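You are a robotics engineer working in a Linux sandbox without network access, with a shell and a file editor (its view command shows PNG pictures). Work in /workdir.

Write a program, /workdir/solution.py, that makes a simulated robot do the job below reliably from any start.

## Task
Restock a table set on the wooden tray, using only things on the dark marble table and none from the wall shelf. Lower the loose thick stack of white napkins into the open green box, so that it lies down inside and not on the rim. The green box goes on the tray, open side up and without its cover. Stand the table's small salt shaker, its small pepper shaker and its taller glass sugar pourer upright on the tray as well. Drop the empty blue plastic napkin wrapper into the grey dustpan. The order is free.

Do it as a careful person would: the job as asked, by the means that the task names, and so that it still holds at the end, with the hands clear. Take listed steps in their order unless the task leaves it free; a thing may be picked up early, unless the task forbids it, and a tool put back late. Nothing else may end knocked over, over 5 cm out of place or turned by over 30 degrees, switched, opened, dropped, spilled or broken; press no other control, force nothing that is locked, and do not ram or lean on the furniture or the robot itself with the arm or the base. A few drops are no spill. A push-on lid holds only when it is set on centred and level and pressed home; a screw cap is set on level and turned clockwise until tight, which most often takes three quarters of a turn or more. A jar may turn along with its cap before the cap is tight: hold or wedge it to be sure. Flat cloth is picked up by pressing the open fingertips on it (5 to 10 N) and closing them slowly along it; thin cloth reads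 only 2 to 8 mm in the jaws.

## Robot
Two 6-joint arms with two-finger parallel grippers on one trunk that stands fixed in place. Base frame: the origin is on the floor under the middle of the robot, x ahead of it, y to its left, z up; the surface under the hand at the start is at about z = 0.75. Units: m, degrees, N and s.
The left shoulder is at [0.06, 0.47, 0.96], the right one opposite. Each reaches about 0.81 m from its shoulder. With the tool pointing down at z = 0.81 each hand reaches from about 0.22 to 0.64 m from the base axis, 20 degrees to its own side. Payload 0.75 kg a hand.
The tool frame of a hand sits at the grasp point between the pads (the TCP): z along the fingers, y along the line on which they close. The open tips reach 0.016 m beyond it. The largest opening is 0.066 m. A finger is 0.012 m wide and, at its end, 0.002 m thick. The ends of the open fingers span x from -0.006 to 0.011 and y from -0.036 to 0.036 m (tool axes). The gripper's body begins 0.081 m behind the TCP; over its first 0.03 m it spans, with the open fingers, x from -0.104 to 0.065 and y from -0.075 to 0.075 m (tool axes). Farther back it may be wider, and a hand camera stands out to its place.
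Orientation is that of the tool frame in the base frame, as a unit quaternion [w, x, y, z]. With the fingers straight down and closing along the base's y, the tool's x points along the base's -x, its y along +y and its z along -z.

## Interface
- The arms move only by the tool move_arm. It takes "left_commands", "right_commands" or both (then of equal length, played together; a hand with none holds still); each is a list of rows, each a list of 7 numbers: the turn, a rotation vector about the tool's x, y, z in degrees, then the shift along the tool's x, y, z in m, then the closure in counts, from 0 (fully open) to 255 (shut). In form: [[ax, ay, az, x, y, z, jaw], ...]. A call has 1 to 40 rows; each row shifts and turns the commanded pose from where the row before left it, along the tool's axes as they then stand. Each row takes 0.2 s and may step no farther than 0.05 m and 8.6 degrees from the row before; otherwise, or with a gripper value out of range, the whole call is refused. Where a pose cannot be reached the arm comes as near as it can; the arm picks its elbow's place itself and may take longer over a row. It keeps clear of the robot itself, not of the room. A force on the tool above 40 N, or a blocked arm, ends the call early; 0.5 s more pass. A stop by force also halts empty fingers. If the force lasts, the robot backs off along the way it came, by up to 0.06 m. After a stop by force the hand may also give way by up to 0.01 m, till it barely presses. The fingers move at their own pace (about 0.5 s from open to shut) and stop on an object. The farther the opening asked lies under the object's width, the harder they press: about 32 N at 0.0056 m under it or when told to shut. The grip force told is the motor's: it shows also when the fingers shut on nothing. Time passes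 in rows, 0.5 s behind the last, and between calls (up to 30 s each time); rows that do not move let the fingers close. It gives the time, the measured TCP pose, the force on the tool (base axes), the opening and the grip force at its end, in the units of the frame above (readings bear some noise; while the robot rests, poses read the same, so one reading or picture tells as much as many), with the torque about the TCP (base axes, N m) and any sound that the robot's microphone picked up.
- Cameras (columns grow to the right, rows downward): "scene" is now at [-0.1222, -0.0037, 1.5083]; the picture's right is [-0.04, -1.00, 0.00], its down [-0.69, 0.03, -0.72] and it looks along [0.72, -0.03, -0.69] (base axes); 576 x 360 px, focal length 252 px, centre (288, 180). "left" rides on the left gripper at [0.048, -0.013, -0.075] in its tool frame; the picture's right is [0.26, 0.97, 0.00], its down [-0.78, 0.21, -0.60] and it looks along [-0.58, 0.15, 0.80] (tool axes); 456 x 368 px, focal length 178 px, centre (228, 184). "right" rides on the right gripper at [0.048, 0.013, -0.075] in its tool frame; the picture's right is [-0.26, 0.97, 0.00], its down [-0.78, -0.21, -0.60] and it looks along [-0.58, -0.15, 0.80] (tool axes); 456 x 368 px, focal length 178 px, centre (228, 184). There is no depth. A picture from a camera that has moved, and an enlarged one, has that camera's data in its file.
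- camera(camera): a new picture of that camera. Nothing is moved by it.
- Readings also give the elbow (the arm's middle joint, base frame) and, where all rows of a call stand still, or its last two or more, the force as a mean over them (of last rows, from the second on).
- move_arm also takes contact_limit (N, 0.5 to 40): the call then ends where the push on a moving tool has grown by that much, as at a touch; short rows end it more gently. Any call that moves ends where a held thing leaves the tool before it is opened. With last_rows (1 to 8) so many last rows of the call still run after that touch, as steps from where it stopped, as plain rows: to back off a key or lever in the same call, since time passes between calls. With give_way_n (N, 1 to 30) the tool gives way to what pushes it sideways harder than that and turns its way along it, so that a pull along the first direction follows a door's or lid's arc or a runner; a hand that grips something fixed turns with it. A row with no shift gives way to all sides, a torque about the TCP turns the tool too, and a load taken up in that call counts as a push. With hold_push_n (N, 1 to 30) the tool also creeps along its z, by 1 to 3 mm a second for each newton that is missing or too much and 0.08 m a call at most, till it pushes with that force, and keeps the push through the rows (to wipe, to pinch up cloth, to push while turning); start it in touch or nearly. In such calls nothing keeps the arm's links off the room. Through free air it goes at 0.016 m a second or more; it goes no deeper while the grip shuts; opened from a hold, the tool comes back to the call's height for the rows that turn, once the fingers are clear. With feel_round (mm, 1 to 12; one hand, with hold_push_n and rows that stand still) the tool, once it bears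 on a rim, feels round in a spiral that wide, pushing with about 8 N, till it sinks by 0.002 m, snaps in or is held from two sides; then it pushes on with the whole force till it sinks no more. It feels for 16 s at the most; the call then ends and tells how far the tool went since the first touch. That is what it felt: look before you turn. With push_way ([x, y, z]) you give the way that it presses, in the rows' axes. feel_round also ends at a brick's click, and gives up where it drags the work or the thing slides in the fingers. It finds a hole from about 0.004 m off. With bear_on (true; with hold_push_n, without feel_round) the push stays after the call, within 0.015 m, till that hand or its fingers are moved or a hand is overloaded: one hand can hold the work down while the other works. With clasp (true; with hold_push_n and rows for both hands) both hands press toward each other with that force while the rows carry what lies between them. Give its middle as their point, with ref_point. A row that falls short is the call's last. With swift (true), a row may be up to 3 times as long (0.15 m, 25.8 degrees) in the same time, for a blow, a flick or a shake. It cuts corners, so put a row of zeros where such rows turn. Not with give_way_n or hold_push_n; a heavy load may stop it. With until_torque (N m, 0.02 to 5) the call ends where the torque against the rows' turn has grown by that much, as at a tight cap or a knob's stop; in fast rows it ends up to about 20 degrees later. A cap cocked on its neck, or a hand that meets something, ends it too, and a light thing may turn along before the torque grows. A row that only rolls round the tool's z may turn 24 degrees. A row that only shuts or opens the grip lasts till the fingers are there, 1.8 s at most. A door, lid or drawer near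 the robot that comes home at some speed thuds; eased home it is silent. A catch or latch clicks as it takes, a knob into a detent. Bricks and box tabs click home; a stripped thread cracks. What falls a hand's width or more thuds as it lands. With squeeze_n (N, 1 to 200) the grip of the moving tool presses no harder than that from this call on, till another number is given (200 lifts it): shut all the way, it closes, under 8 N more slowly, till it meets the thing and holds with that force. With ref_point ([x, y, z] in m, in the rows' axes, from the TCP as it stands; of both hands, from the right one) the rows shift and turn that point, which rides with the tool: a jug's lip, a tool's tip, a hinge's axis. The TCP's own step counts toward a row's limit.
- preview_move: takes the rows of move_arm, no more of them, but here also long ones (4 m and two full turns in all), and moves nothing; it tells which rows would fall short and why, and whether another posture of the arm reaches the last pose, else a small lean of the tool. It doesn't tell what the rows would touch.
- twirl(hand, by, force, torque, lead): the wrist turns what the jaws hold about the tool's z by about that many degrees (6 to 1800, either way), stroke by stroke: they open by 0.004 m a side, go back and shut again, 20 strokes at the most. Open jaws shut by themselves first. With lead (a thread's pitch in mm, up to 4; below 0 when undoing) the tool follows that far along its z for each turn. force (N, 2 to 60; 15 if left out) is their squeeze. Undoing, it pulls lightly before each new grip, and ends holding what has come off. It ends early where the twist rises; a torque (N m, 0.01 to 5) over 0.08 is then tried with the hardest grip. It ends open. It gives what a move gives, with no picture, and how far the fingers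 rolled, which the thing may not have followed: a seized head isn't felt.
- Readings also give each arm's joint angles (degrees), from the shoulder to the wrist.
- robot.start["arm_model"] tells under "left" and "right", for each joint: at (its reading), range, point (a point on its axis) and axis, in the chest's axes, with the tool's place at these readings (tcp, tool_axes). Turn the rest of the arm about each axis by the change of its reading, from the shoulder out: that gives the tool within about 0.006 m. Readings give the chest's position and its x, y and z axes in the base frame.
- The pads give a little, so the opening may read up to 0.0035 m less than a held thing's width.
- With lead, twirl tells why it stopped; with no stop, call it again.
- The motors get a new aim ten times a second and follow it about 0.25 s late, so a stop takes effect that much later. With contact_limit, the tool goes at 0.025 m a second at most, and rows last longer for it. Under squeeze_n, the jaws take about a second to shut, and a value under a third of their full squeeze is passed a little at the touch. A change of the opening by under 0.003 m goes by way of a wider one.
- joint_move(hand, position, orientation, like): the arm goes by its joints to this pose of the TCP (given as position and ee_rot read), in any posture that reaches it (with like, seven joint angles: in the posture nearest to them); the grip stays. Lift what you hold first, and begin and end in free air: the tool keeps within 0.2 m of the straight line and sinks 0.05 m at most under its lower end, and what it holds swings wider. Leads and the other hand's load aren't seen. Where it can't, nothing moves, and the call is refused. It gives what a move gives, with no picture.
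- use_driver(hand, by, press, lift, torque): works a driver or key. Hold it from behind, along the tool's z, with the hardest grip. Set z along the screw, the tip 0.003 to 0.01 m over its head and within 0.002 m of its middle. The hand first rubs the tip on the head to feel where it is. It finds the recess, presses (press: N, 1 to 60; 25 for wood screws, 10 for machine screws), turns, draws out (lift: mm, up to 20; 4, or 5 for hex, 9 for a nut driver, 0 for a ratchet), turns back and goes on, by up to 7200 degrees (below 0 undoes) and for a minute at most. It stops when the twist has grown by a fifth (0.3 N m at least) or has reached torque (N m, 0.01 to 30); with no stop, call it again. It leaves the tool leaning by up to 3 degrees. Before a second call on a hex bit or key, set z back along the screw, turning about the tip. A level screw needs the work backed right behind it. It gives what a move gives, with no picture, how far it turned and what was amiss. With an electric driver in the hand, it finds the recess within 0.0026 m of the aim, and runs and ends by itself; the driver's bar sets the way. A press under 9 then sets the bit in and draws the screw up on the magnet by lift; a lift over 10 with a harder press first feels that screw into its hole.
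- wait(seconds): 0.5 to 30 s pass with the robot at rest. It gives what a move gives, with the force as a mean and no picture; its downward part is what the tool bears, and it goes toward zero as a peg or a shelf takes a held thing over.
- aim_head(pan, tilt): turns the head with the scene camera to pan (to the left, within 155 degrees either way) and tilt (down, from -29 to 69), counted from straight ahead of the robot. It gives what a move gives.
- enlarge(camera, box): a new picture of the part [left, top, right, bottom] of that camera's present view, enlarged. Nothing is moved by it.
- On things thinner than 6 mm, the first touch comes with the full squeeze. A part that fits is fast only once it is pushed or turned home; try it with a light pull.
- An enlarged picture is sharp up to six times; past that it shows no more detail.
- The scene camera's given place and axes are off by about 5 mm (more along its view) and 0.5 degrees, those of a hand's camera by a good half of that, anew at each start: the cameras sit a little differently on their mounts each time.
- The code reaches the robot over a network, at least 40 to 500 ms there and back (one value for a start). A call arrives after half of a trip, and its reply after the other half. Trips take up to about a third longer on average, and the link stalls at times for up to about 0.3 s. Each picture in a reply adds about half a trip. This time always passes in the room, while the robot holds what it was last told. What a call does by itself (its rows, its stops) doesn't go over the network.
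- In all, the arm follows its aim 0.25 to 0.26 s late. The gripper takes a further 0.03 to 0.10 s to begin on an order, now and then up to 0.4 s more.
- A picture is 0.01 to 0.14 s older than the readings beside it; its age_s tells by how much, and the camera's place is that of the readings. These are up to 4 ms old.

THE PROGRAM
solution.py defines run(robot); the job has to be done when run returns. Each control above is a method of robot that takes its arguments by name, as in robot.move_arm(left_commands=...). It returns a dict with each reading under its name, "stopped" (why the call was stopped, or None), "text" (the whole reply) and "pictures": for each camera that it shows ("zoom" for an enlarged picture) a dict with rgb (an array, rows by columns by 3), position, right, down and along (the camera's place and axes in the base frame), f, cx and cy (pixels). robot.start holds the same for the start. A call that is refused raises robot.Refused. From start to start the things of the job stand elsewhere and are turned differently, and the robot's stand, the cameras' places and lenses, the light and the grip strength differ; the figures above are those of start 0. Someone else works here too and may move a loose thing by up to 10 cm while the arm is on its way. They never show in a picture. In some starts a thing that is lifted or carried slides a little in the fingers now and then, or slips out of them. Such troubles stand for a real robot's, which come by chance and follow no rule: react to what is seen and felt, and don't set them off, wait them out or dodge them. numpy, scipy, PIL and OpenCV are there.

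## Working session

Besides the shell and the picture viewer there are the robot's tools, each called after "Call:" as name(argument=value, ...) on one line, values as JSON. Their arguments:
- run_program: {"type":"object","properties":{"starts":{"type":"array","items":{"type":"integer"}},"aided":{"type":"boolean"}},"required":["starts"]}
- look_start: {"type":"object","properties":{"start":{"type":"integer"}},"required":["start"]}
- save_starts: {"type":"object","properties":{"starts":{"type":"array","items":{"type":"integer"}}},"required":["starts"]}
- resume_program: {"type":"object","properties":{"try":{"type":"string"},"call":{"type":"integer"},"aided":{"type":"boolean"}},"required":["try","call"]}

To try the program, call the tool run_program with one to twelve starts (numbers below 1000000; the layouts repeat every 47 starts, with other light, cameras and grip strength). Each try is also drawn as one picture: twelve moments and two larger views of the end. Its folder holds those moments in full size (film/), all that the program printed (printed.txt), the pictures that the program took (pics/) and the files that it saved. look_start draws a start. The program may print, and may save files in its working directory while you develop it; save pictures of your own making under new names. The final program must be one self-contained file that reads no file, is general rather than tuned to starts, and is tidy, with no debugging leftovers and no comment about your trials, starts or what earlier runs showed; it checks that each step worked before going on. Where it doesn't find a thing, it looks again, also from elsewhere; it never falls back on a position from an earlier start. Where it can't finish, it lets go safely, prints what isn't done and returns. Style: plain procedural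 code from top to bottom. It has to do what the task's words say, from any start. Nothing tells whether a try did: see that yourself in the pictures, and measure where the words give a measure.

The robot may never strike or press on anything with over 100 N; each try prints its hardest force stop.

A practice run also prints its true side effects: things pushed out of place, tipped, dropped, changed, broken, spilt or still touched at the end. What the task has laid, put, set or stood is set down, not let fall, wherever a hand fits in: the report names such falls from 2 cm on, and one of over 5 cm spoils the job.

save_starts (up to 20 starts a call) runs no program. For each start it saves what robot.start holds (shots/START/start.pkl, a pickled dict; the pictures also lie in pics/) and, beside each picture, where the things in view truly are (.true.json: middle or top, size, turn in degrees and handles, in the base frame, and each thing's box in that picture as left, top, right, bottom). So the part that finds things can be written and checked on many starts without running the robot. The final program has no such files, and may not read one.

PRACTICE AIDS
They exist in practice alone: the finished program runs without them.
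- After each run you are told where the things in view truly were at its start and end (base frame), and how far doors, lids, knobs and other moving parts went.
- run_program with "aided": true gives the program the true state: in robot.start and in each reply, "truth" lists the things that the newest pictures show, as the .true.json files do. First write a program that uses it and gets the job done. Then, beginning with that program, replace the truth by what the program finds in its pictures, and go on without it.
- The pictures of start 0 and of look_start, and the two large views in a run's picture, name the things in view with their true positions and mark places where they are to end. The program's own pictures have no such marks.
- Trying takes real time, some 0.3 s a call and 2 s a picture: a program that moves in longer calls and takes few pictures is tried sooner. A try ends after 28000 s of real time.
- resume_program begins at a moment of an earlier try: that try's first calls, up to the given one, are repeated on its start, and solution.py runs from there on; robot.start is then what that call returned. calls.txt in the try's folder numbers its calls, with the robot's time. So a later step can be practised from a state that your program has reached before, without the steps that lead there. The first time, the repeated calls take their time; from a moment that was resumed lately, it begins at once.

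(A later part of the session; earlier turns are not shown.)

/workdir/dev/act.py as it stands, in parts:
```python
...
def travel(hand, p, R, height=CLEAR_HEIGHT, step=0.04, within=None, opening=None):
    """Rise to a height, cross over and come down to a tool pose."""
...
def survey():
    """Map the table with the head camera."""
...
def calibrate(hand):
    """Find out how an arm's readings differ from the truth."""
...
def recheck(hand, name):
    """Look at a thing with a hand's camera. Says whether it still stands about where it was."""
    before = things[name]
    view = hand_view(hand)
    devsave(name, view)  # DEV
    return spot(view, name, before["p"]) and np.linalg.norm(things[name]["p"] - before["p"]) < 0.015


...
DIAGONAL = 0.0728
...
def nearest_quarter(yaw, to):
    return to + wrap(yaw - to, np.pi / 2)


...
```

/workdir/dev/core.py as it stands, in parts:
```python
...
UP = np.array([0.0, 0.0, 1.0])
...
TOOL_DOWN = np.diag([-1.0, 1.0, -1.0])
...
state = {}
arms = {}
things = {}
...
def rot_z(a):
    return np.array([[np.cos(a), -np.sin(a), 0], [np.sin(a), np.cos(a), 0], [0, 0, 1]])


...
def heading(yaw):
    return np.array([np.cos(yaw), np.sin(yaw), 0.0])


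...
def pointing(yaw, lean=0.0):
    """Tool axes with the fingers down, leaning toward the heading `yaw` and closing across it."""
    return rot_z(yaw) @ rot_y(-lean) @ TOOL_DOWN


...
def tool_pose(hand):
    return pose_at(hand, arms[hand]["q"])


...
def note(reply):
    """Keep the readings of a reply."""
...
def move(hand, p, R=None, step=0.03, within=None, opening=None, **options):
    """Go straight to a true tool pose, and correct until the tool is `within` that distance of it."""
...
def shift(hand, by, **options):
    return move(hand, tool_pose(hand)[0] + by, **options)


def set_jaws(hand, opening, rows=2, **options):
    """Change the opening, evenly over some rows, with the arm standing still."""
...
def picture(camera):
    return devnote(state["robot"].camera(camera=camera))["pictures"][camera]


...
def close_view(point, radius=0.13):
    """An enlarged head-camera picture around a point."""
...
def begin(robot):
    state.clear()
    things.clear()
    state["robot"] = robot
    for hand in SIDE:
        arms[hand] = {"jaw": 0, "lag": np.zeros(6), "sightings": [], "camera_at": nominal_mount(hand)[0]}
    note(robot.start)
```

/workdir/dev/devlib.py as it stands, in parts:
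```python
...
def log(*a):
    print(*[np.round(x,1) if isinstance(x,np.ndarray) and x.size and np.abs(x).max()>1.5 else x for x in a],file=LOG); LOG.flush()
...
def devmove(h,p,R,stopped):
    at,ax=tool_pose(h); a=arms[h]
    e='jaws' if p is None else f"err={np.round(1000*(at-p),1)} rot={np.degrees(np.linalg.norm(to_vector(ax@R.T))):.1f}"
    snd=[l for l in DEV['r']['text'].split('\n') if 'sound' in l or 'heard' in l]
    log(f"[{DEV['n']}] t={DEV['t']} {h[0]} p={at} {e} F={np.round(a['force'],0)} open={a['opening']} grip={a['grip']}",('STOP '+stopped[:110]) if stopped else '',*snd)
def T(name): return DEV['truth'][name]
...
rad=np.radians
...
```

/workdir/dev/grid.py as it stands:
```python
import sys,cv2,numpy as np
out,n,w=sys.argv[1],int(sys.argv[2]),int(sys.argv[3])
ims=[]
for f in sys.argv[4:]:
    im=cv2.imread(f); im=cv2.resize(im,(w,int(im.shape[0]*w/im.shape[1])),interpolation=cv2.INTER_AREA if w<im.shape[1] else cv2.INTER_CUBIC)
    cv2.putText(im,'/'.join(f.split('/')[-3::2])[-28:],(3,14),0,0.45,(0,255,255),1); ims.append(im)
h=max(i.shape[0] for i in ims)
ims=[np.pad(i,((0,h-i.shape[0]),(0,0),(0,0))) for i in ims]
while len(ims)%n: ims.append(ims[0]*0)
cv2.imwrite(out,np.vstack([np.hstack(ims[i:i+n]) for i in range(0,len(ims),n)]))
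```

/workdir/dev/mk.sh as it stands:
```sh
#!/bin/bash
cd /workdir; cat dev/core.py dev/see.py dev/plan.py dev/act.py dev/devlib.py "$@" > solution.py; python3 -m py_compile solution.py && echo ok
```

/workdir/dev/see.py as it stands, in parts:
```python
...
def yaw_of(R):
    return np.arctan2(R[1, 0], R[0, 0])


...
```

```bash
cd /workdir; cut -c1-200 runs/012_start7/log.txt | head -150
```

```text
[2] t=3.7 l p=[0.2178 0.489  1.0589] err=[-2.2 -1.  -1.1] rot=1.2 F=[9. 0. 5.] open=0.0661 grip=0.0 
[3] t=6.5 r p=[ 0.2188 -0.4896  1.0576] err=[-1.2  0.4 -2.4] rot=1.3 F=[ 9. -0.  5.] open=0.066 grip=0.2 
found tray [ 0.562 -0.089  0.75 ] -0 s=0.99 vs truth [2. 1.] -0.2
found dustpan [0.602 0.246 0.75 ] -0 s=0.73 vs truth [2. 6.] -0.0
found stack [0.372 0.23  0.75 ] 6 s=0.97 vs truth [2. 0.]
found box [0.298 0.045 0.75 ] -3 s=1.00 vs truth [2. 1.] -0.8
found wrapper [0.516 0.47  0.75 ] 106 s=1.00 vs truth [-17.  -1.]
found pourer [ 0.442 -0.404  0.75 ] 0 s=0.82 vs truth [-2.  2.]
found salt [ 0.306 -0.108  0.75 ] 0 s=0.80 vs truth [-1.  2.]
found pepper [ 0.308 -0.19   0.75 ] 0 s=0.77 vs truth [-4.  3.]
[11] t=12.3 r p=[ 0.4203 -0.4036  0.9773] err=[ 0.3 -3.6 -2.7] rot=0.9 F=[-11.  -3.  -2.] open=0.066 grip=0.1 
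[13] t=15.0 r p=[ 0.3328 -0.2704  0.9797] err=[ 2.8 -0.4 -0.3] rot=0.6 F=[-10.  -8.  -5.] open=0.066 grip=0.0 
[15] t=18.3 r p=[ 0.3295 -0.0992  0.9789] err=[-0.5  0.8 -1.1] rot=0.6 F=[ -9. -13.  -2.] open=0.066 grip=0.1 
mount right [ 0.  -0.2  6. ] 0.4564092218739724
locate right surprise [-0.1  3.2 -1.4] [ 0.2 -0.  -0.2] sd [0.8 0.9 0.5]
locate right surprise [ 2.5 -0.1 -0.5] [ 0.  -0.2  0.2] sd [0.4 0.9 0.4]
locate right surprise [-1.5  0.2 -0.1] [ 0.1 -0.1 -0. ] sd [0.4 0.7 0.5]
plan pourer 0.22 0.0 9.717184193634369 [ 0.5014 -0.1983  0.759 ] 31.609758463458554
[17] t=24.2 r p=[ 0.4456 -0.4028  0.9592] err=[ 0.1  1.2 -3.8] rot=1.2 F=[-14.  -1.  -4.] open=0.066 grip=0.2 
locate right surprise [-0.2  1.4  0.1] [-0.1 -0.1  0.2] sd [0.5 0.7 0.4]
found pourer [ 0.444 -0.404  0.75 ] 0 s=0.81 vs truth [-0.  2.]
[19] t=26.4 r p=[ 0.4452 -0.405   0.9136] err=[-1.7 -1.   0.6] rot=0.3 F=[3. 0. 6.] open=0.066 grip=0.1 
locate right surprise [ 0.5 -0.1  0.3] [-0.   0.1 -0.1] sd [0.4 0.6 0.4]
found pourer [ 0.443 -0.402  0.75 ] 0 s=0.69 vs truth [-1.  4.]
[21] t=28.3 r p=[ 0.4461 -0.4027  0.9023] err=[ 0.1 -0.7 -0.7] rot=0.4 F=[ 2. -1.  6.] open=0.066 grip=0.1 
[22] t=29.7 r p=[ 0.4464 -0.4009  0.8735] err=[0.5 1.1 0.5] rot=0.1 F=[2. 1. 7.] open=0.066 grip=0.0 
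[23] t=31.9 r p=[ 0.4462 -0.4018  0.8718] jaws F=[2. 0. 6.] open=0.0537 grip=32.6 
locate right surprise [-0.   0.4 -0.1] [-0.1  0.  -0. ] sd [0.3 0.6 0.4]
[25] t=37.0 r p=[ 0.5036 -0.1968  0.8953] err=[-0.8  0.2 -5.5] rot=1.0 F=[3. 1. 1.] open=0.0537 grip=32.2 
[26] t=37.9 r p=[ 0.5045 -0.199   0.8937] err=[ 0.1 -2.  -7. ] rot=1.0 F=[17. 11. -5.] open=0.0537 grip=32.5 
[27] t=38.6 r p=[ 0.5041 -0.1971  0.8969] err=[-0.3 -0.  -3.8] rot=0.4 F=[22. 14. -6.] open=0.0537 grip=32.7 
[28] t=39.4 r p=[ 0.504  -0.1983  0.9002] err=[-0.4 -1.2 -0.6] rot=0.6 F=[  2.   0. -14.] open=0.0537 grip=32.1 
locate right surprise [ 0.4 -0.4 -0.6] [-0.  -0.1 -0. ] sd [0.6 1.  1. ]
[30] t=42.2 r p=[ 0.5052 -0.1955  0.8862] err=[0.8 1.5 9.4] rot=1.1 F=[2. 1. 2.] open=0.0537 grip=32.1 
[31] t=44.5 r p=[ 0.5049 -0.1957  0.8849] jaws F=[5. 3. 0.] open=0.066 grip=0.0 
[32] t=46.1 r p=[ 0.5048 -0.1972  0.9509] err=[ 0.4 -0.2  0.1] rot=0.6 F=[ 0.  0. -8.] open=0.066 grip=0.1 
locate right surprise [-0.5 -0.8  0.2] [ 0.1 -0.1  0.1] sd [0.7 0.7 0.7]
plan salt 3.4 0.0 85.85579027663199 [ 0.4887 -0.1129  0.759 ] 84.79506344571236
[34] t=50.0 r p=[ 0.3064 -0.1068  0.917 ] err=[ 0.7 -1.8  5. ] rot=1.2 F=[0. 2. 6.] open=0.066 grip=0.1 
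locate right surprise [0.2 0.7 0.9] [ 0.1 -0.1  0. ] sd [0.7 0.5 0.9]
found salt [ 0.306 -0.111  0.75 ] 0 s=0.84 vs truth [-1. -1.]
[36] t=52.1 r p=[ 0.3065 -0.1073  0.8624] err=[0.8 0.8 0.4] rot=0.2 F=[1. 3. 6.] open=0.066 grip=0.0 
locate right surprise [0.3 0.3 0.5] [-0.1  0.2  0. ] sd [0.6 0.4 0.9]
found salt [ 0.306 -0.11   0.75 ] 0 s=0.80 vs truth [ 1. -0.]
[38] t=54.1 r p=[ 0.3056 -0.1076  0.8515] err=[-1.1 -0.1 -0.5] rot=0.5 F=[1. 3. 5.] open=0.066 grip=0.1 
[39] t=55.4 r p=[ 0.3084 -0.108   0.8222] err=[ 1.7 -0.5  0.2] rot=0.4 F=[2. 2. 6.] open=0.066 grip=0.1 
[40] t=57.4 r p=[ 0.3074 -0.1088  0.8191] jaws F=[-1. -3.  4.] open=0.035 grip=32.8 
locate right no match
[42] t=62.1 r p=[ 0.4894 -0.1112  0.8487] err=[0.5 0.  0.7] rot=0.4 F=[3. 2. 4.] open=0.035 grip=31.8 
[43] t=62.9 r p=[ 0.4884 -0.1104  0.8473] err=[-0.4  0.8 -0.7] rot=0.3 F=[-0. -1.  3.] open=0.035 grip=31.8 
locate right no match
[45] t=65.8 r p=[ 0.4887 -0.1098  0.8298] err=[-0.2  1.3  5.7] rot=0.2 F=[11.  9. 16.] open=0.035 grip=32.3 
[46] t=68.4 r p=[ 0.4885 -0.11    0.8305] jaws F=[-2. -1. -0.] open=0.0656 grip=0.1 
[47] t=70.0 r p=[ 0.4883 -0.1116  0.884 ] err=[ -0.6  -0.5 -14.1] rot=0.8 F=[-0. -0. -7.] open=0.0656 grip=0.0 
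locate right surprise [ 2.3 -0.5  2.5] [-0.2  0.3  0.2] sd [2.4 0.9 2.2]
plan pepper 3.53 29.999999999999996 108.52561519717445 [ 0.6344 -0.2117  0.759 ] 69.21017702130158
[49] t=73.9 r p=[ 0.3071 -0.189   0.9207] err=[ 0.4 -1.4  7.2] rot=0.9 F=[1. 1. 6.] open=0.0656 grip=0.1 
locate right surprise [ 0.   0.7 -0.3] [-0.1  0.1  0.1] sd [2.2 1.2 1.7]
found pepper [ 0.312 -0.194  0.75 ] 0 s=0.54 vs truth [ 1. -1.]
[51] t=76.0 r p=[ 0.3102 -0.1909  0.8642] err=[-0.9  0.7  0.7] rot=0.4 F=[2. 1. 6.] open=0.0656 grip=0.0 
locate right surprise [-0.3  0.5  0.6] [-0.2 -0.   0.1] sd [1.7 0.8 1.2]
found pepper [ 0.312 -0.192  0.75 ] 0 s=0.68 vs truth [1. 1.]
[53] t=78.0 r p=[ 0.3107 -0.1893  0.8529] err=[-0.5  0.2 -0.6] rot=0.3 F=[ 2. -1.  6.] open=0.0656 grip=0.0 
[54] t=79.3 r p=[ 0.3116 -0.1882  0.8235] err=[0.4 1.3 0. ] rot=0.2 F=[3. 1. 6.] open=0.0656 grip=0.1 
[55] t=81.4 r p=[ 0.3122 -0.1879  0.8224] jaws F=[1. 0. 5.] open=0.0349 grip=32.8 
locate right surprise [-2.1  1.  -1. ] [-0.6 -0.7 -0.5] sd [2.3 1.4 1.6]
[58] t=87.8 r p=[ 0.6434 -0.1979  0.8895] err=[ 7.9 10.2 38.1] rot=4.2 F=[ 1.  0. 22.] open=0.0339 grip=29.1 
[59] t=89.1 r p=[ 0.6448 -0.2012  0.888 ] err=[ 9.3  6.9 36.6] rot=4.2 F=[-14.  -4.  -2.] open=0.0344 grip=30.6 STOP stopped in row 2 (right hand): the force on the tool passed its limit at 40 N (the 
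locate right surprise [ 0.5  0.5 -1.6] [ 0.  -0.2 -0.1] sd [1.1 1.5 2.3]
[61] t=94.0 r p=[ 0.6473 -0.1977  0.8861] err=[11.8 10.4 58.6] rot=6.3 F=[12.  5. 36.] open=0.0348 grip=31.6 
[62] t=96.1 r p=[ 0.6402 -0.2094  0.8374] jaws F=[-3. -1. 15.] open=0.0653 grip=0.0 
[63] t=97.7 r p=[ 0.6316 -0.2055  0.8824] err=[ -4.    2.6 -19. ] rot=2.3 F=[ 0. -1. -9.] open=0.0654 grip=0.1 
locate right surprise [-0.4  0.4 -0.1] [-0.   0.  -0.1] sd [1.  1.1 1.4]
[65] t=103.2 r p=[ 0.215  -0.4908  1.0631] err=[-5.  -0.8  3.1] rot=2.0 F=[ 8. -0.  5.] open=0.0654 grip=0.0 
[66] t=105.2 l p=[0.425  0.4009 0.9766] err=[ 5.   0.9 -3.4] rot=0.8 F=[-10.   3.  -1.] open=0.0661 grip=0.1 
[68] t=108.0 l p=[0.3297 0.2702 0.9794] err=[-0.3  0.2 -0.6] rot=0.7 F=[-12.   7.  -5.] open=0.0661 grip=0.0 
[70] t=111.3 l p=[0.33   0.1016 0.9787] err=[ 0.   1.6 -1.3] rot=0.3 F=[-9. 14. -4.] open=0.0661 grip=0.2 
mount left [-4.1  2.6  0.3] 0.5067870542485541
locate left surprise [ 2.3 -0.3 -1.4] [ 1.3 -1.4  1.9] sd [0.7 0.8 0.5]
locate left surprise [-1.2  2.6 -0.9] [ 0.5 -0.4  0.1] sd [0.4 0.9 0.5]
locate left surprise [-1.2  0.2 -0.5] [-0.1  0.2  0. ] sd [0.5 0.9 0.6]
[72] t=117.9 l p=[0.5191 0.4478 0.8867] err=[-2.5 -2.6 -3.3] rot=1.1 F=[ 2. -1.  6.] open=0.0661 grip=0.1 
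locate left surprise [ 0.9 -0.4  1.8] [ 0.1 -0.1  0.1] sd [0.4 0.6 0.5]
found wrapper [0.52  0.465 0.75 ] 121 s=1.00 vs truth [-13.  -6.]
[74] t=120.3 l p=[0.521  0.4515 0.8093] err=[-0.6  1.2 -0.7] rot=0.4 F=[ 4. -0.  6.] open=0.0661 grip=0.0 
[75] t=121.9 l p=[0.5227 0.4496 0.7693] err=[ 1.1 -0.7 -0.7] rot=0.3 F=[4. 1. 5.] open=0.0661 grip=0.1 
[76] t=125.3 l p=[0.5218 0.4493 0.7682] jaws F=[0. 1. 5.] open=0.0 grip=25.3 
locate left no match
[78] t=127.9 l p=[0.5223 0.451  0.8963] err=[ 0.7  0.7 -3.7] rot=0.6 F=[ 0. -1. -9.] open=0.0 grip=25.4 
locate left surprise [-0.1  0.  -0.4] [ 0.1 -0.2 -0.1] sd [1.1 1.3 0.8]
[81] t=131.8 l p=[0.6225 0.2272 0.9019] err=[-0.3  0.7  1.9] rot=0.7 F=[-21.   9.  -2.] open=0.0 grip=25.7 
[82] t=133.8 l p=[0.6235 0.2269 0.7998] err=[ 0.8  0.5 -0.2] rot=0.2 F=[ 3. -2.  5.] open=0.0 grip=25.7 
[84] t=136.1 l p=[0.6236 0.2269 0.7991] jaws F=[ 2. -1. -0.] open=0.0659 grip=0.1 
[85] t=138.1 l p=[0.6219 0.2255 0.9097] err=[ -0.8  -1.  -10.3] rot=1.1 F=[ 1.  1. -8.] open=0.0659 grip=0.1 
[87] t=141.2 l p=[0.264  0.0838 0.9047] err=[1.5 0.1 3.7] rot=2.0 F=[ 2. -1.  5.] open=0.0659 grip=0.1 
locate left surprise [1.  0.  0.1] [-0.1  0.2 -0.1] sd [2.5 0.9 1.4]
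found box [0.297 0.044 0.75 ] -3 s=0.57 vs truth [1. 0.] -0.6
[89] t=144.7 l p=[0.3323 0.261  0.8808] err=[-1.2  0.3 -0.2] rot=0.8 F=[ 1. -2.  7.] open=0.0659 grip=0.0 
locate left surprise [-0.7 -0.8 -0.1] [0.1 0.  0.2] sd [0.4 0.8 0.4]
found stack [0.372 0.229 0.75 ] 6 s=0.90 vs truth [ 2. -1.]
[91] t=147.5 l p=[0.3299 0.2632 0.8165] err=[ 1.1 -0.1  0.5] rot=0.3 F=[ 2. -1.  5.] open=0.0659 grip=0.0 
[92] t=148.9 l p=[0.3294 0.2631 0.7819] err=[ 0.7 -0.2  0.9] rot=0.3 F=[ 3. -1.  6.] open=0.0659 grip=0.0 
[93] t=149.9 l p=[0.3353 0.2582 0.7807] err=[ 1.9 -1.3 -0.3] rot=0.2 F=[-9.  8.  4.] open=0.0659 grip=0.1 
[94] t=150.7 l p=[0.3309 0.2611 0.7779] err=[-2.6  1.6 -3.1] rot=0.5 F=[ 9. -7. -6.] open=0.0659 grip=0.1 
[95] t=151.7 l p=[0.3339 0.2591 0.7802] err=[ 0.4 -0.5 -0.8] rot=0.4 F=[-2.  1. -9.] open=0.0659 grip=0.1 
[96] t=154.2 l p=[0.335  0.2585 0.7822] jaws F=[-1.  0. -1.] open=0.0343 grip=30.6 
locate left no match
found stack [0.378 0.224 0.75 ] 7 s=0.33 vs truth [ 4. -3.]
held table [-55.3   0.2  32.2] [-0.2  0.  -0.6]
[98] t=157.3 l p=[0.2791 0.3035 0.783 ] err=[-1.3  1.3 -1.2] rot=0.2 F=[ 8. -8. -8.] open=0.0337 grip=30.0 
[99] t=159.4 l p=[0.2805 0.3017 0.872 ] err=[ 0.2 -0.5 -0.2] rot=0.1 F=[  3.  -1. -12.] open=0.0337 grip=29.5 
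[100] t=162.2 l p=[0.2536 0.0943 0.877 ] err=[-0.1  1.4 -0.2] rot=0.4 F=[-7. 14. -0.] open=0.0255 grip=31.7 
[101] t=164.0 l p=[0.2627 0.0829 0.8921] err=[ 0.5 -0.6 -0.7] rot=0.3 F=[-10.  15.  -3.] open=0.0252 grip=29.3 
locate left no match
held air 0.27 [-29.7  -5.9  -6.3] [-14.4  18.6  -2. ]
held air 0.18 [-59.4  -5.2  29.8] [-27.4 -11.3  19.6]
[104] t=168.6 l p=[0.2645 0.0835 0.8926] err=[-0.3 -0.1 -1.4] rot=0.5 F=[ 2. -3.  6.] open=0.0249 grip=29.6 
[105] t=170.2 l p=[0.2652 0.0829 0.8744] err=[ 0.4 -0.7  4.3] rot=0.6 F=[ 3. -2. 10.] open=0.0248 grip=29.2 
[106] t=171.0 l p=[0.2651 0.0833 0.8722] err=[ 0.3 -0.2  2.2] rot=0.4 F=[ 5. -1. 12.] open=0.0248 grip=29.9 
[108] t=172.7 l p=[0.2751 0.0721 0.8728] err=[ 0.2 -0.4  2.7] rot=0.4 F=[-11.  15.  10.] open=0.0248 grip=29.2 
[110] t=175.8 l p=[0.289  0.0691 0.869 ] err=[14.1 -3.4 38. ] rot=4.1 F=[-4.  8.  8.] open=0.0246 grip=28.7 STOP stopped in row 11 (left hand): the force on the tool passed its limit at 40 N (the read
    {'name': 'napkin stack', 'centre': [0.268, 0.057, 0.811], 'corners': [[0.306, 0.116, 0.791], [0.279, 0.128, 0.798], [0.229, -0.002, 0.834], [0.258, -0.017, 0.827]], 'top_z': 0.877}
    {'name': 'spare napkin box', 'centre': [0.315, -0.041, 0.78], 'yaw': 119.0, 'tilt': 0, 'foot_top_z': [0.75, 0.81]}
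[112] t=178.3 l p=[0.2875 0.0681 0.8667] jaws F=[1. 2. 5.] open=0.0602 grip=0.8 
    {'name': 'napkin stack', 'centre': [0.26, 0.049, 0.814], 'corners': [[0.297, 0.106, 0.788], [0.27, 0.119, 0.795], [0.223, -0.009, 0.841], [0.251, -0.024, 0.832]], 'top_z': 0.883}
    {'name': 'spare napkin box', 'centre': [0.315, -0.041, 0.78], 'yaw': 119.0, 'tilt': 0, 'foot_top_z': [0.75, 0.81]}
[114] t=180.2 l p=[0.2877 0.069  0.9346] err=[  0.2   0.9 -12. ] rot=1.7 F=[ 0.  1. -8.] open=0.0602 grip=0.1 
locate left surprise [-2.4 -0.4 -1.7] [ 0.1 -0.5 -0.1] sd [5.5 2.4 1.4]
    {'name': 'napkin stack', 'centre': [0.272, 0.078, 0.802], 'corners': [[0.319, 0.103, 0.752], [0.295, 0.128, 0.841], [0.224, 0.053, 0.842], [0.248, 0.028, 0.776]], 'top_z': 0.855}
locate left surprise [-2.6 -1.3 -2. ] [ 0.3 -0.5 -0.2] sd [4.7 2.4 1.2]
found box [ 0.319 -0.037  0.75 ] 29 s=0.82 vs truth [4. 4.] 0.5
plan box 3.94 35.0 -1 209.4614750115001 [ 0.562  -0.0173  0.759 ] 269.8230152427583
[119] t=188.9 l p=[0.3076 0.0229 0.8783] err=[-1.1  0.5 -0.1] rot=0.5 F=[ 2. -3.  5.] open=0.0302 grip=0.0 
locate left surprise [-0.7 -0.9  1.4] [-0.5  0.4  0.1] sd [1.6 2.1 2. ]
found box [ 0.315 -0.043  0.75 ] 29 s=0.61 vs truth [ 0. -2.] 0.1
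[121] t=191.1 l p=[0.2872 0.0063 0.8376] err=[-0.6 -0.2 -0.8] rot=0.2 F=[ 1. -2.  5.] open=0.0302 grip=0.2 
[122] t=192.5 l p=[0.2878 0.0063 0.8083] err=[-0.  -0.2 -0.1] rot=0.1 F=[ 3. -3.  5.] open=0.0302 grip=0.1 
[123] t=194.2 l p=[0.2882 0.0063 0.8061] jaws F=[ 4. -4.  4.] open=0.0016 grip=32.9 
locate left no match
[126] t=199.9 l p=[ 0.5049 -0.017   0.8924] err=[-0.4 -0.1 -0. ] rot=0.3 F=[-24.  19.  -1.] open=0.0016 grip=33.1 
[127] t=200.7 l p=[ 0.5059 -0.0175  0.8921] err=[ 0.6 -0.7 -0.3] rot=0.3 F=[-25.  22.  -3.] open=0.0016 grip=33.0 
locate left surprise [-4.3  2.6  1.7] [-0.3 -0.6  0.7] sd [3.3 2.3 2.5]
    {'name': 'spare napkin box', 'centre': [0.563, -0.018, 0.866], 'yaw': 180.0, 'tilt': 0, 'foot_top_z': [0.836, 0.897]}
[130] t=205.4 l p=[ 0.5047 -0.017   0.816 ] err=[-0.6 -0.1  1.6] rot=0.3 F=[-0.  1.  5.] open=0.0016 grip=33.3 
[131] t=207.3 l p=[ 0.5041 -0.0166  0.8108] jaws F=[-2.  2.  4.] open=0.0252 grip=0.0 
[132] t=209.1 l p=[ 0.5052 -0.0163  0.8888] err=[-0.1  0.5 -8.6] rot=1.0 F=[-1. -2. -8.] open=0.0252 grip=0.0 
locate left surprise [1.6 2.5 6.2] [ 0.4 -0.5  0.2] sd [1.9 2.3 3.4]
[135] t=215.9 l p=[0.221  0.4907 1.0596] err=[ 1.   0.7 -0.4] rot=0.3 F=[ -8.  -2. -10.] open=0.0661 grip=0.0 
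```

View /workdir/runs/012_start7/film.png

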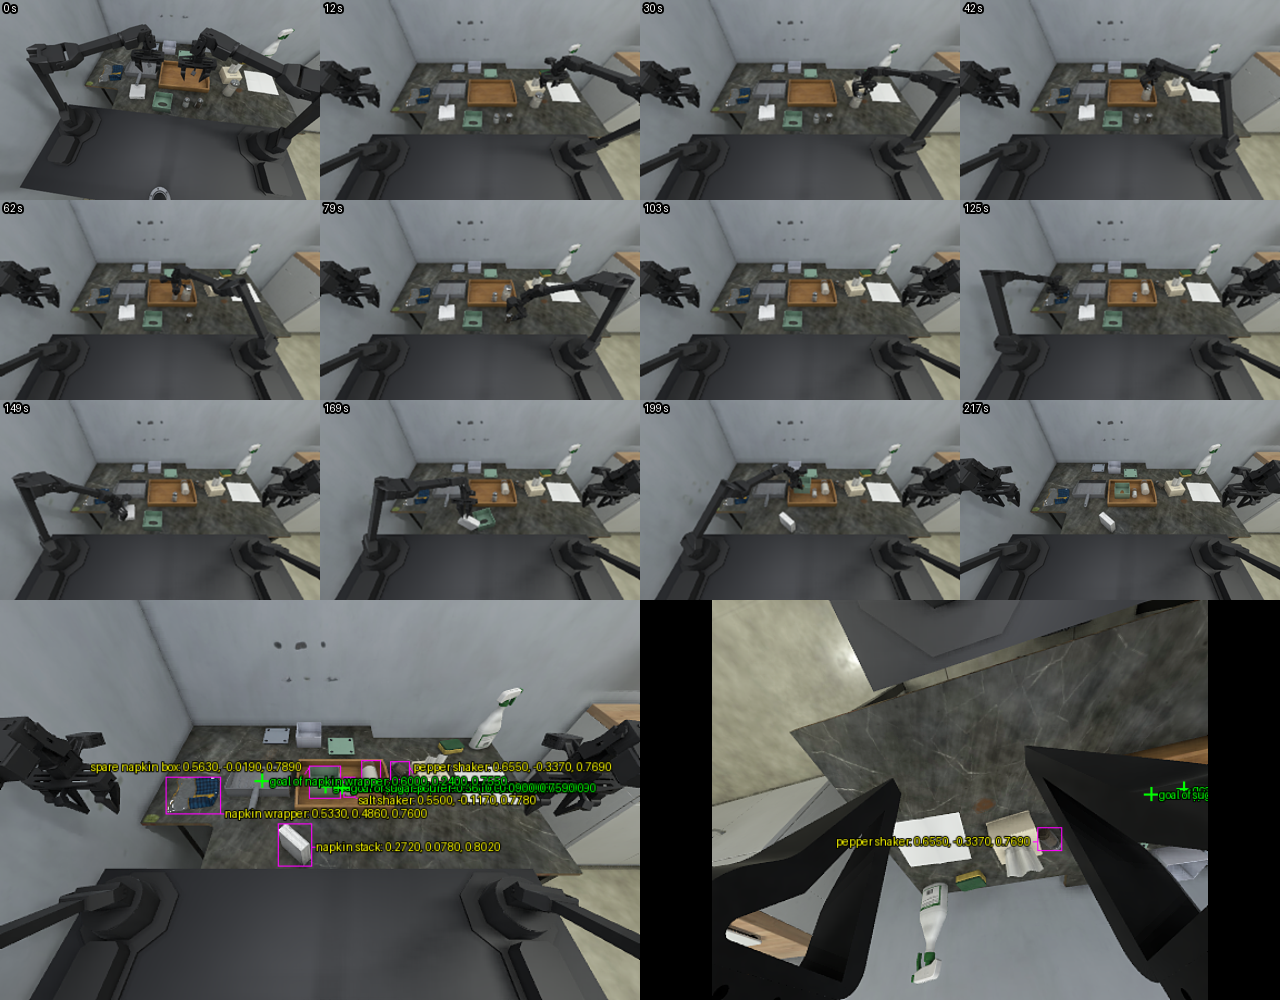

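```bash
cd /workdir; d=runs/012_start7/pics; ls $d/*.png | xargs -n1 basename | tr '\n' ' '; python3 dev/grid.py dev/g.png 4 456 $d/0{18,20,24,29,33,35,37,41,44,48,50,52,56,60,64}_right.png
```

```text
000_left.png 000_right.png 000_scene.png 005_scene.png 006_zoom.png 007_zoom.png 008_zoom.png 009_zoom.png 010_zoom.png 011_zoom.png 014_right.png 016_right.png 019_right.png 022_right.png 024_right.png 029_right.png 035_right.png 040_right.png 043_right.png 045_right.png 050_right.png 054_right.png 059_right.png 062_right.png 064_right.png 069_right.png 074_right.png 079_right.png 083_left.png 085_left.png 088_left.png 091_left.png 096_left.png 098_left.png 099_zoom.png 103_zoom.png 106_zoom.png 109_left.png 111_left.png 119_left.png 125_left.png 126_zoom.png 131_zoom.png 133_zoom.png 135_zoom.png 138_zoom.png 140_left.png 141_zoom.png 142_left.png 146_left.png 150_left.png 155_left.png 156_zoom.png 160_left.png 164_scene.png 165_zoom.png 166_zoom.png 167_zoom.png 168_zoom.png 169_zoom.png 170_zoom.png [ WARN:0@0.006] global loadsave.cpp:275 findDecoder imread_('runs/012_start7/pics/018_right.png'): can't open/read file: check file path/integrity
Traceback (most recent call last):
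  File "/workdir/dev/grid.py", line 5, in <module>
    im=cv2.imread(f); im=cv2.resize(im,(w,int(im.shape[0]*w/im.shape[1])),interpolation=cv2.INTER_AREA if w<im.shape[1] else cv2.INTER_CUBIC)
                                              ^^^^^^^^
AttributeError: 'NoneType' object has no attribute 'shape'
```

View /workdir/dev/g.png

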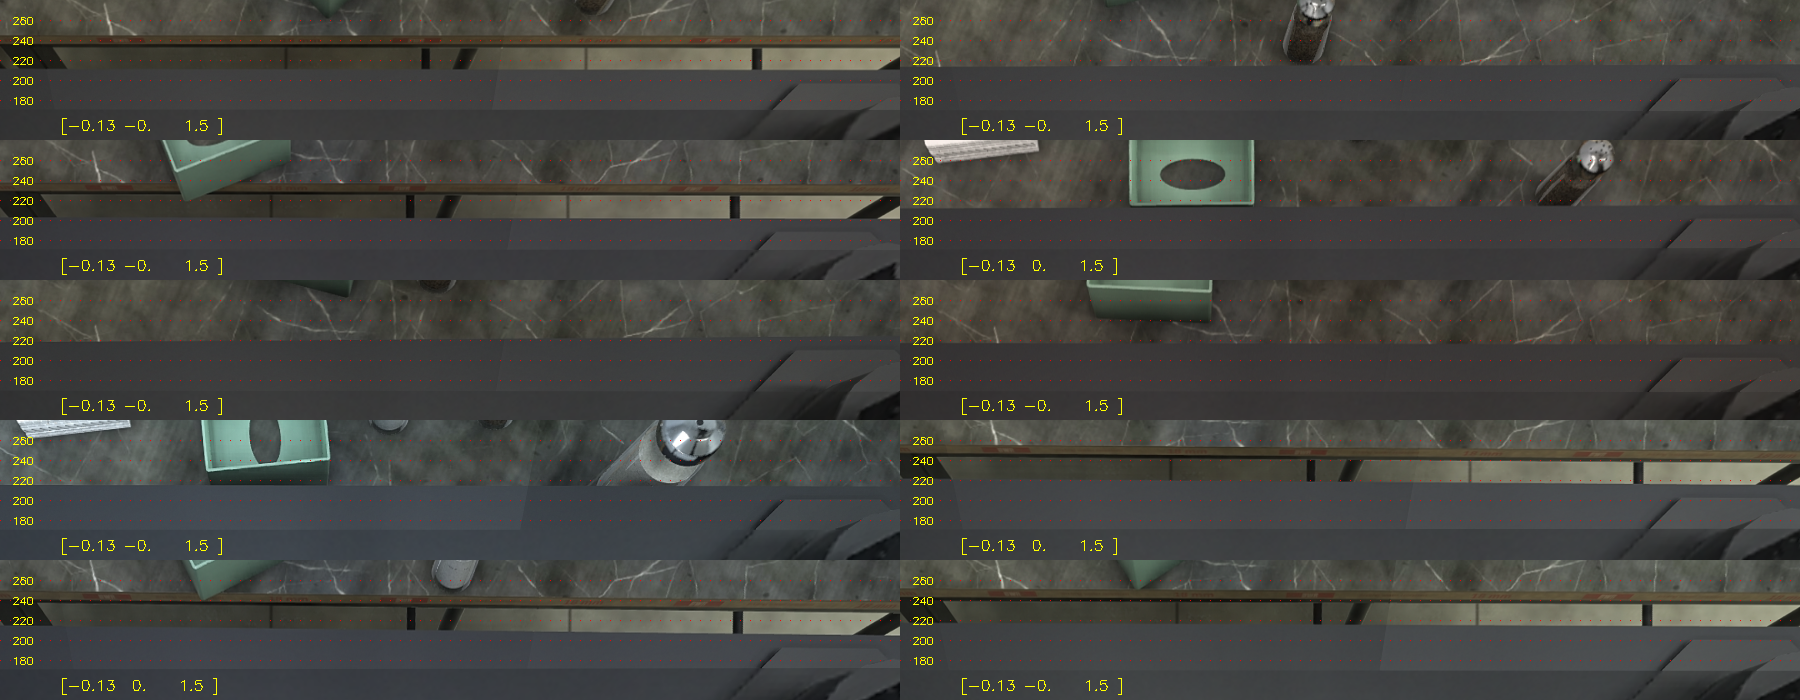

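```bash
cd /workdir; d=runs/012_start7/pics; python3 dev/grid.py dev/g.png 5 380 $(ls $d/*_right.png | tail -15)
```

```text
(no output)
```

View /workdir/dev/g.png

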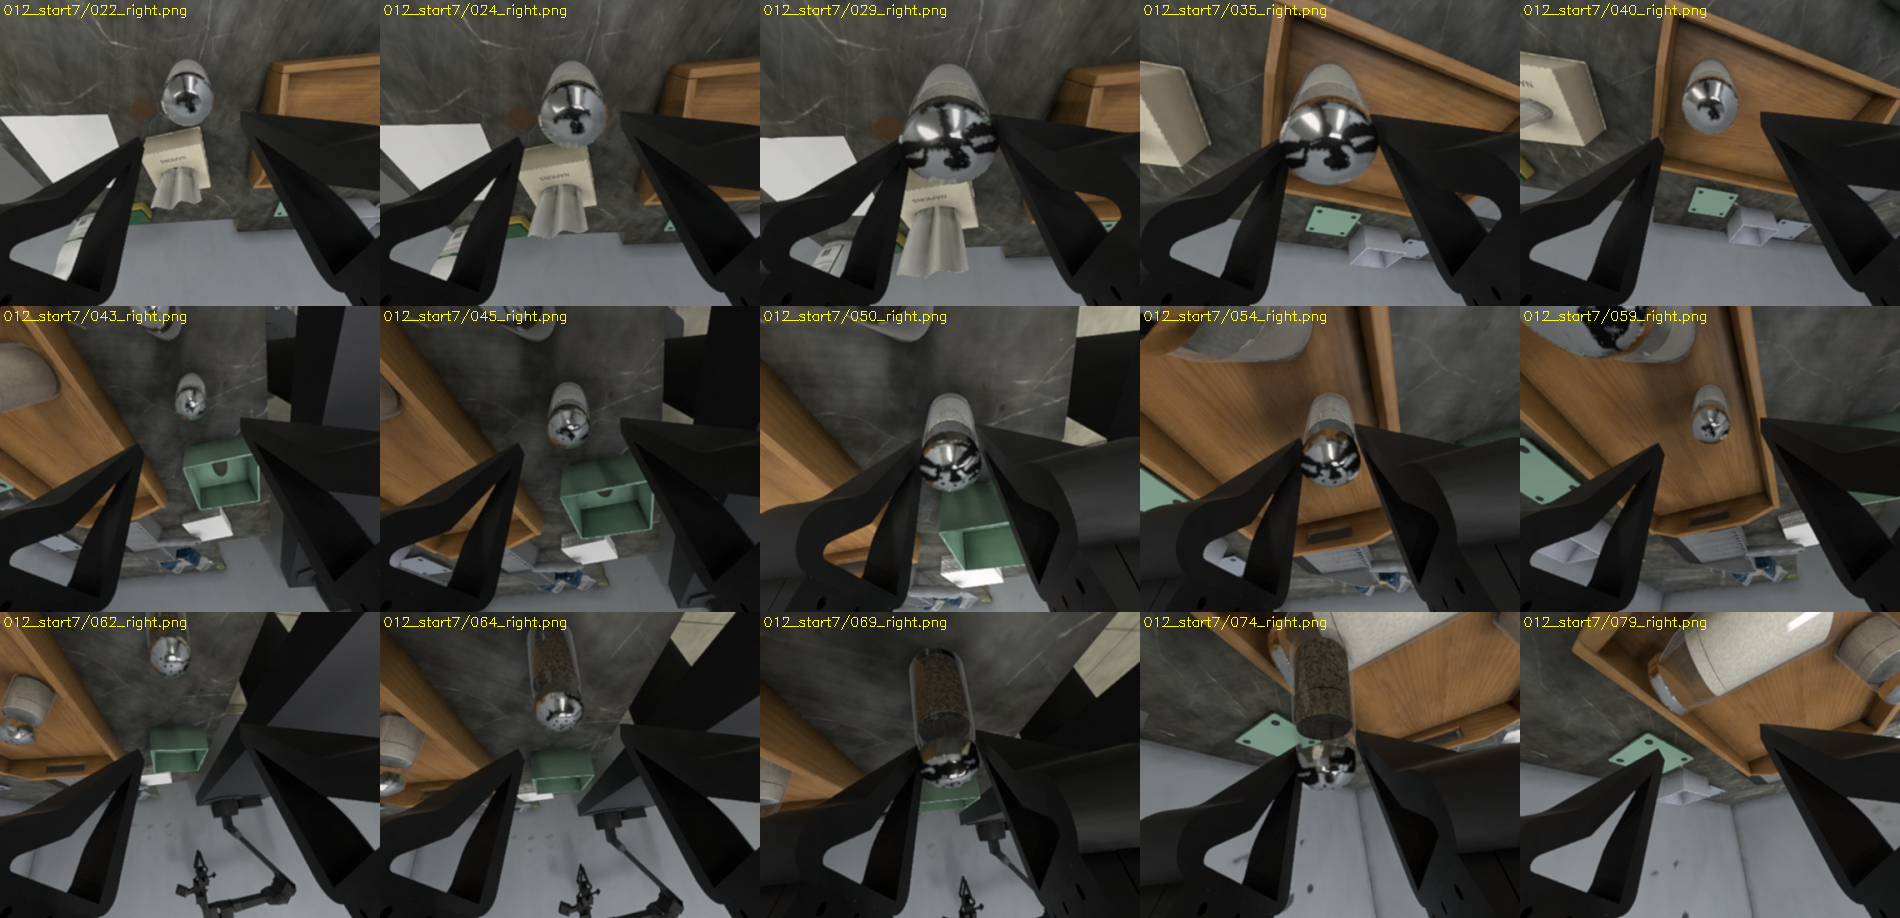

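```bash
cd /workdir; d=runs/012_start7/pics; python3 dev/grid.py dev/g.png 5 380 $d/091_left.png $d/096_left.png $d/098_left.png $d/099_zoom.png $d/109_left.png $d/111_left.png $d/119_left.png $d/125_left.png $d/126_zoom.png $d/131_zoom.png $d/146_left.png $d/150_left.png $d/155_left.png $d/156_zoom.png $d/160_left.png
```

```text
(no output)
```

View /workdir/dev/g.png

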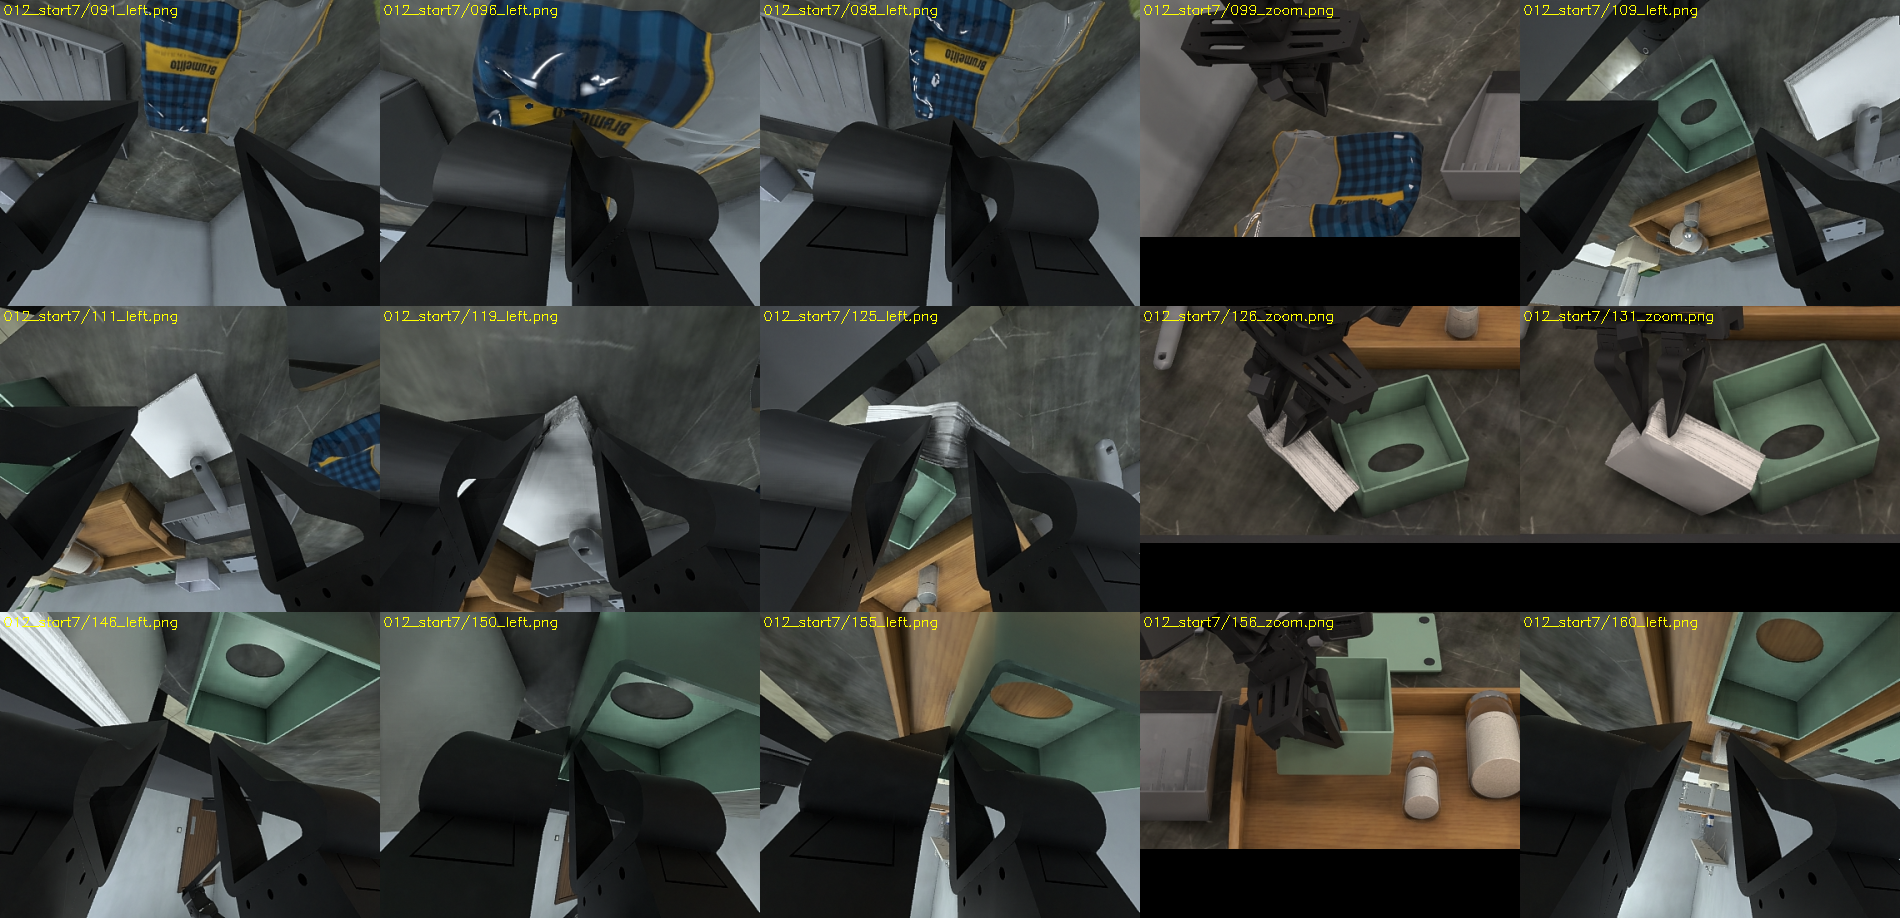

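```bash
cd /workdir
cat > dev/exp9.py <<'E'
def rel(tag):
    picture('left'); t=T('napkin stack'); p,R=tool_pose('left'); c=np.array(t['centre'])+DEV['off']
    log('>>',tag,'open',arms['left']['opening'],'c-tcp',(rot_z(-yaw_of(R@TOOL_DOWN))@(c-p)*1000).round(0),'top-cz',round(1000*(t['top_z']-t['centre'][2])))
    return t['top_z']-t['centre'][2]
def stack_try(lean,z,inset):
    h='left'; s=things['stack']; yaw=nearest_quarter(s['yaw']+np.pi/4,rad(-40))
    travel(h,s['p']-heading(yaw)*.05+UP*.13,pointing(yaw),opening=.066); recheck(h,'stack'); s=things['stack']; yaw=nearest_quarter(s['yaw']+np.pi/4,rad(-40))
    DEV['off']=(s['p']-T('napkin stack')['centre'])*[1,1,0]
    log('>> TRY',lean,z,inset); R=pointing(yaw,rad(lean)); p=s['p']-heading(yaw)*(DIAGONAL-inset); p[2]=z; back=heading(yaw)*.008
    move(h,p-back+UP*.04,R,within=.002); move(h,p-back,R,step=.01); move(h,p,R,step=.004); set_jaws(h,0,4,squeeze_n=200); rel('closed')
    q=np.array([.30,.28,p[2]]); move(h,q+UP*.002,R,step=.008); lost=move(h,q+UP*.09,R,step=.012); rel('lifted')
    for k in range(3):
        if lost: break
        lost=move(h,q+UP*.11+[0,-.15,0],R,step=.03) or move(h,q+UP*.11,R,step=.045)
        if rel('carried')>.05: break
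    if not lost:
        move(h,q+UP*.09+heading(yaw)*.05,R,step=.02); move(h,q+UP*.003,R,step=.008)
    set_jaws(h,.066); shift(h,UP*.1)
def wrap_try(yaw,off,tipz,press=None):
    h='left'; w=things['wrapper']; R=pointing(rad(yaw)); 
    travel(h,w['p']+[-.06,0,.2],pointing(0),opening=.066); recheck(h,'wrapper'); w=things['wrapper']
    p=w['p']+[off[0],off[1],0]; p[2]=tipz+.016; log('>> WRAP',yaw,off,tipz,press)
    travel(h,p+UP*.05,R,within=.003); move(h,p,R,step=.008)
    if press:
        note(state['robot'].move_arm(left_commands=[[0,0,0,0,0,0,0]]*4,hold_push_n=press)); devmove(h,None,None,None)
        set_jaws(h,0,10,hold_push_n=press,squeeze_n=200)
    else: set_jaws(h,0,10,squeeze_n=200)
    picture(h); move(h,p+UP*.13,R,step=.015); close_view(p+UP*.08,.15); t=T('napkin wrapper'); log('>> wrapper',t['centre'],t['top_z'],'open',arms[h]['opening'])
    move(h,p+UP*.03,R,step=.015); set_jaws(h,.066); shift(h,UP*.1)
def run(robot):
    begin(robot); survey(); calibrate('left')
    k=int(abs(things['box']['p'][0]-.296)<.01)
    if k: wrap_try(-85,(-.01,-.02),.752); wrap_try(0,(0,-.055),.752); wrap_try(0,(0,0),.753,7)
    else: wrap_try(0,(0,-.055),.752); wrap_try(-85,(0,0),.753,7); wrap_try(-85,(-.01,-.02),.752)
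    for a in((0,.771,.026),(17,.770,.030),(28,.769,.030),(17,.778,.030),(0,.781,.024)): stack_try(*a)
E
dev/mk.sh dev/exp9.py
```

```text
ok
```

Call:
run_program(starts=[7,15], aided=true)

```text
start 7: the program ran to its end; ended at 240 s after 167 calls; force stops 2, the hardest at 51 N; side effects: none; picture: runs/013_start7/film.png
truly, at the start (base frame, m): napkin stack middle [0.37, 0.23, 0.767]; spare napkin box top [0.296, 0.044, 0.753], turned 88.0 degrees; spare napkin box middle [0.296, 0.044, 0.78], turned 88.0 degrees; tray top [0.56, -0.09, 0.759], turned -90.0 degrees; salt shaker middle [0.306, -0.11, 0.794], turned -172.0 degrees; pepper shaker middle [0.311, -0.193, 0.794], turned 174.0 degrees; sugar pourer middle [0.444, -0.406, 0.817], turned -15.0 degrees; napkin wrapper middle [0.533, 0.471, 0.763]; dustpan top [0.6, 0.24, 0.755], turned 0.0 degrees; dustpan middle [0.562, 0.24, 0.782], turned 0.0 degrees; wooden tray middle [0.56, -0.09, 0.781], turned -90.0 degrees
truly, at the end (base frame, m): napkin stack middle [0.365, 0.224, 0.797]; spare napkin box top [0.296, 0.044, 0.753], turned 88.0 degrees; spare napkin box middle [0.296, 0.044, 0.78], turned 88.0 degrees; tray top [0.56, -0.09, 0.759], turned -90.0 degrees; salt shaker middle [0.306, -0.11, 0.794], turned -172.0 degrees; pepper shaker middle [0.311, -0.193, 0.794], turned 174.0 degrees; sugar pourer middle [0.444, -0.406, 0.817], turned -15.0 degrees; napkin wrapper middle [0.528, 0.431, 0.77]; dustpan top [0.603, 0.24, 0.755], turned -1.0 degrees; dustpan middle [0.565, 0.24, 0.782], turned -1.0 degrees; standing paper napkin middle [0.599, -0.44, 0.84], its own corners [[0.598, -0.408, 0.79], [0.603, -0.472, 0.79], [0.605, -0.482, 0.888], [0.592,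 -0.398, 0.888]], 8% lying open

start 15: the program ran to its end; ended at 282 s after 172 calls; force stops 0; side effects: none; picture: runs/013_start15/film.png
truly, at the start (base frame, m): napkin stack middle [0.42, 0.23, 0.767]; spare napkin box top [0.311, 0.001, 0.753], turned 83.0 degrees; spare napkin box middle [0.311, 0.001, 0.78], turned 83.0 degrees; tray top [0.61, -0.09, 0.759], turned -90.0 degrees; salt shaker middle [0.363, -0.133, 0.794], turned 110.0 degrees; pepper shaker middle [0.379, -0.323, 0.794], turned 98.0 degrees; sugar pourer middle [0.46, -0.43, 0.817], turned -32.0 degrees; napkin wrapper middle [0.583, 0.471, 0.763]; dustpan top [0.609, 0.244, 0.755], turned -174.0 degrees; wooden tray middle [0.61, -0.09, 0.781], turned -90.0 degrees; dustpan middle [0.647, 0.248, 0.782], turned -174.0 degrees
truly, at the end (base frame, m): napkin stack middle [0.361, 0.13, 0.767]; spare napkin box top [0.311, 0.001, 0.753], turned 83.0 degrees; spare napkin box middle [0.311, 0.001, 0.78], turned 83.0 degrees; tray top [0.61, -0.09, 0.759], turned -90.0 degrees; salt shaker middle [0.363, -0.133, 0.794], turned 110.0 degrees; pepper shaker middle [0.379, -0.323, 0.794], turned 98.0 degrees; sugar pourer middle [0.46, -0.43, 0.817], turned -32.0 degrees; napkin wrapper middle [0.552, 0.442, 0.765]; dustpan top [0.602, 0.249, 0.755], turned 179.0 degrees; dustpan middle [0.64, 0.248, 0.782], turned 179.0 degrees
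```

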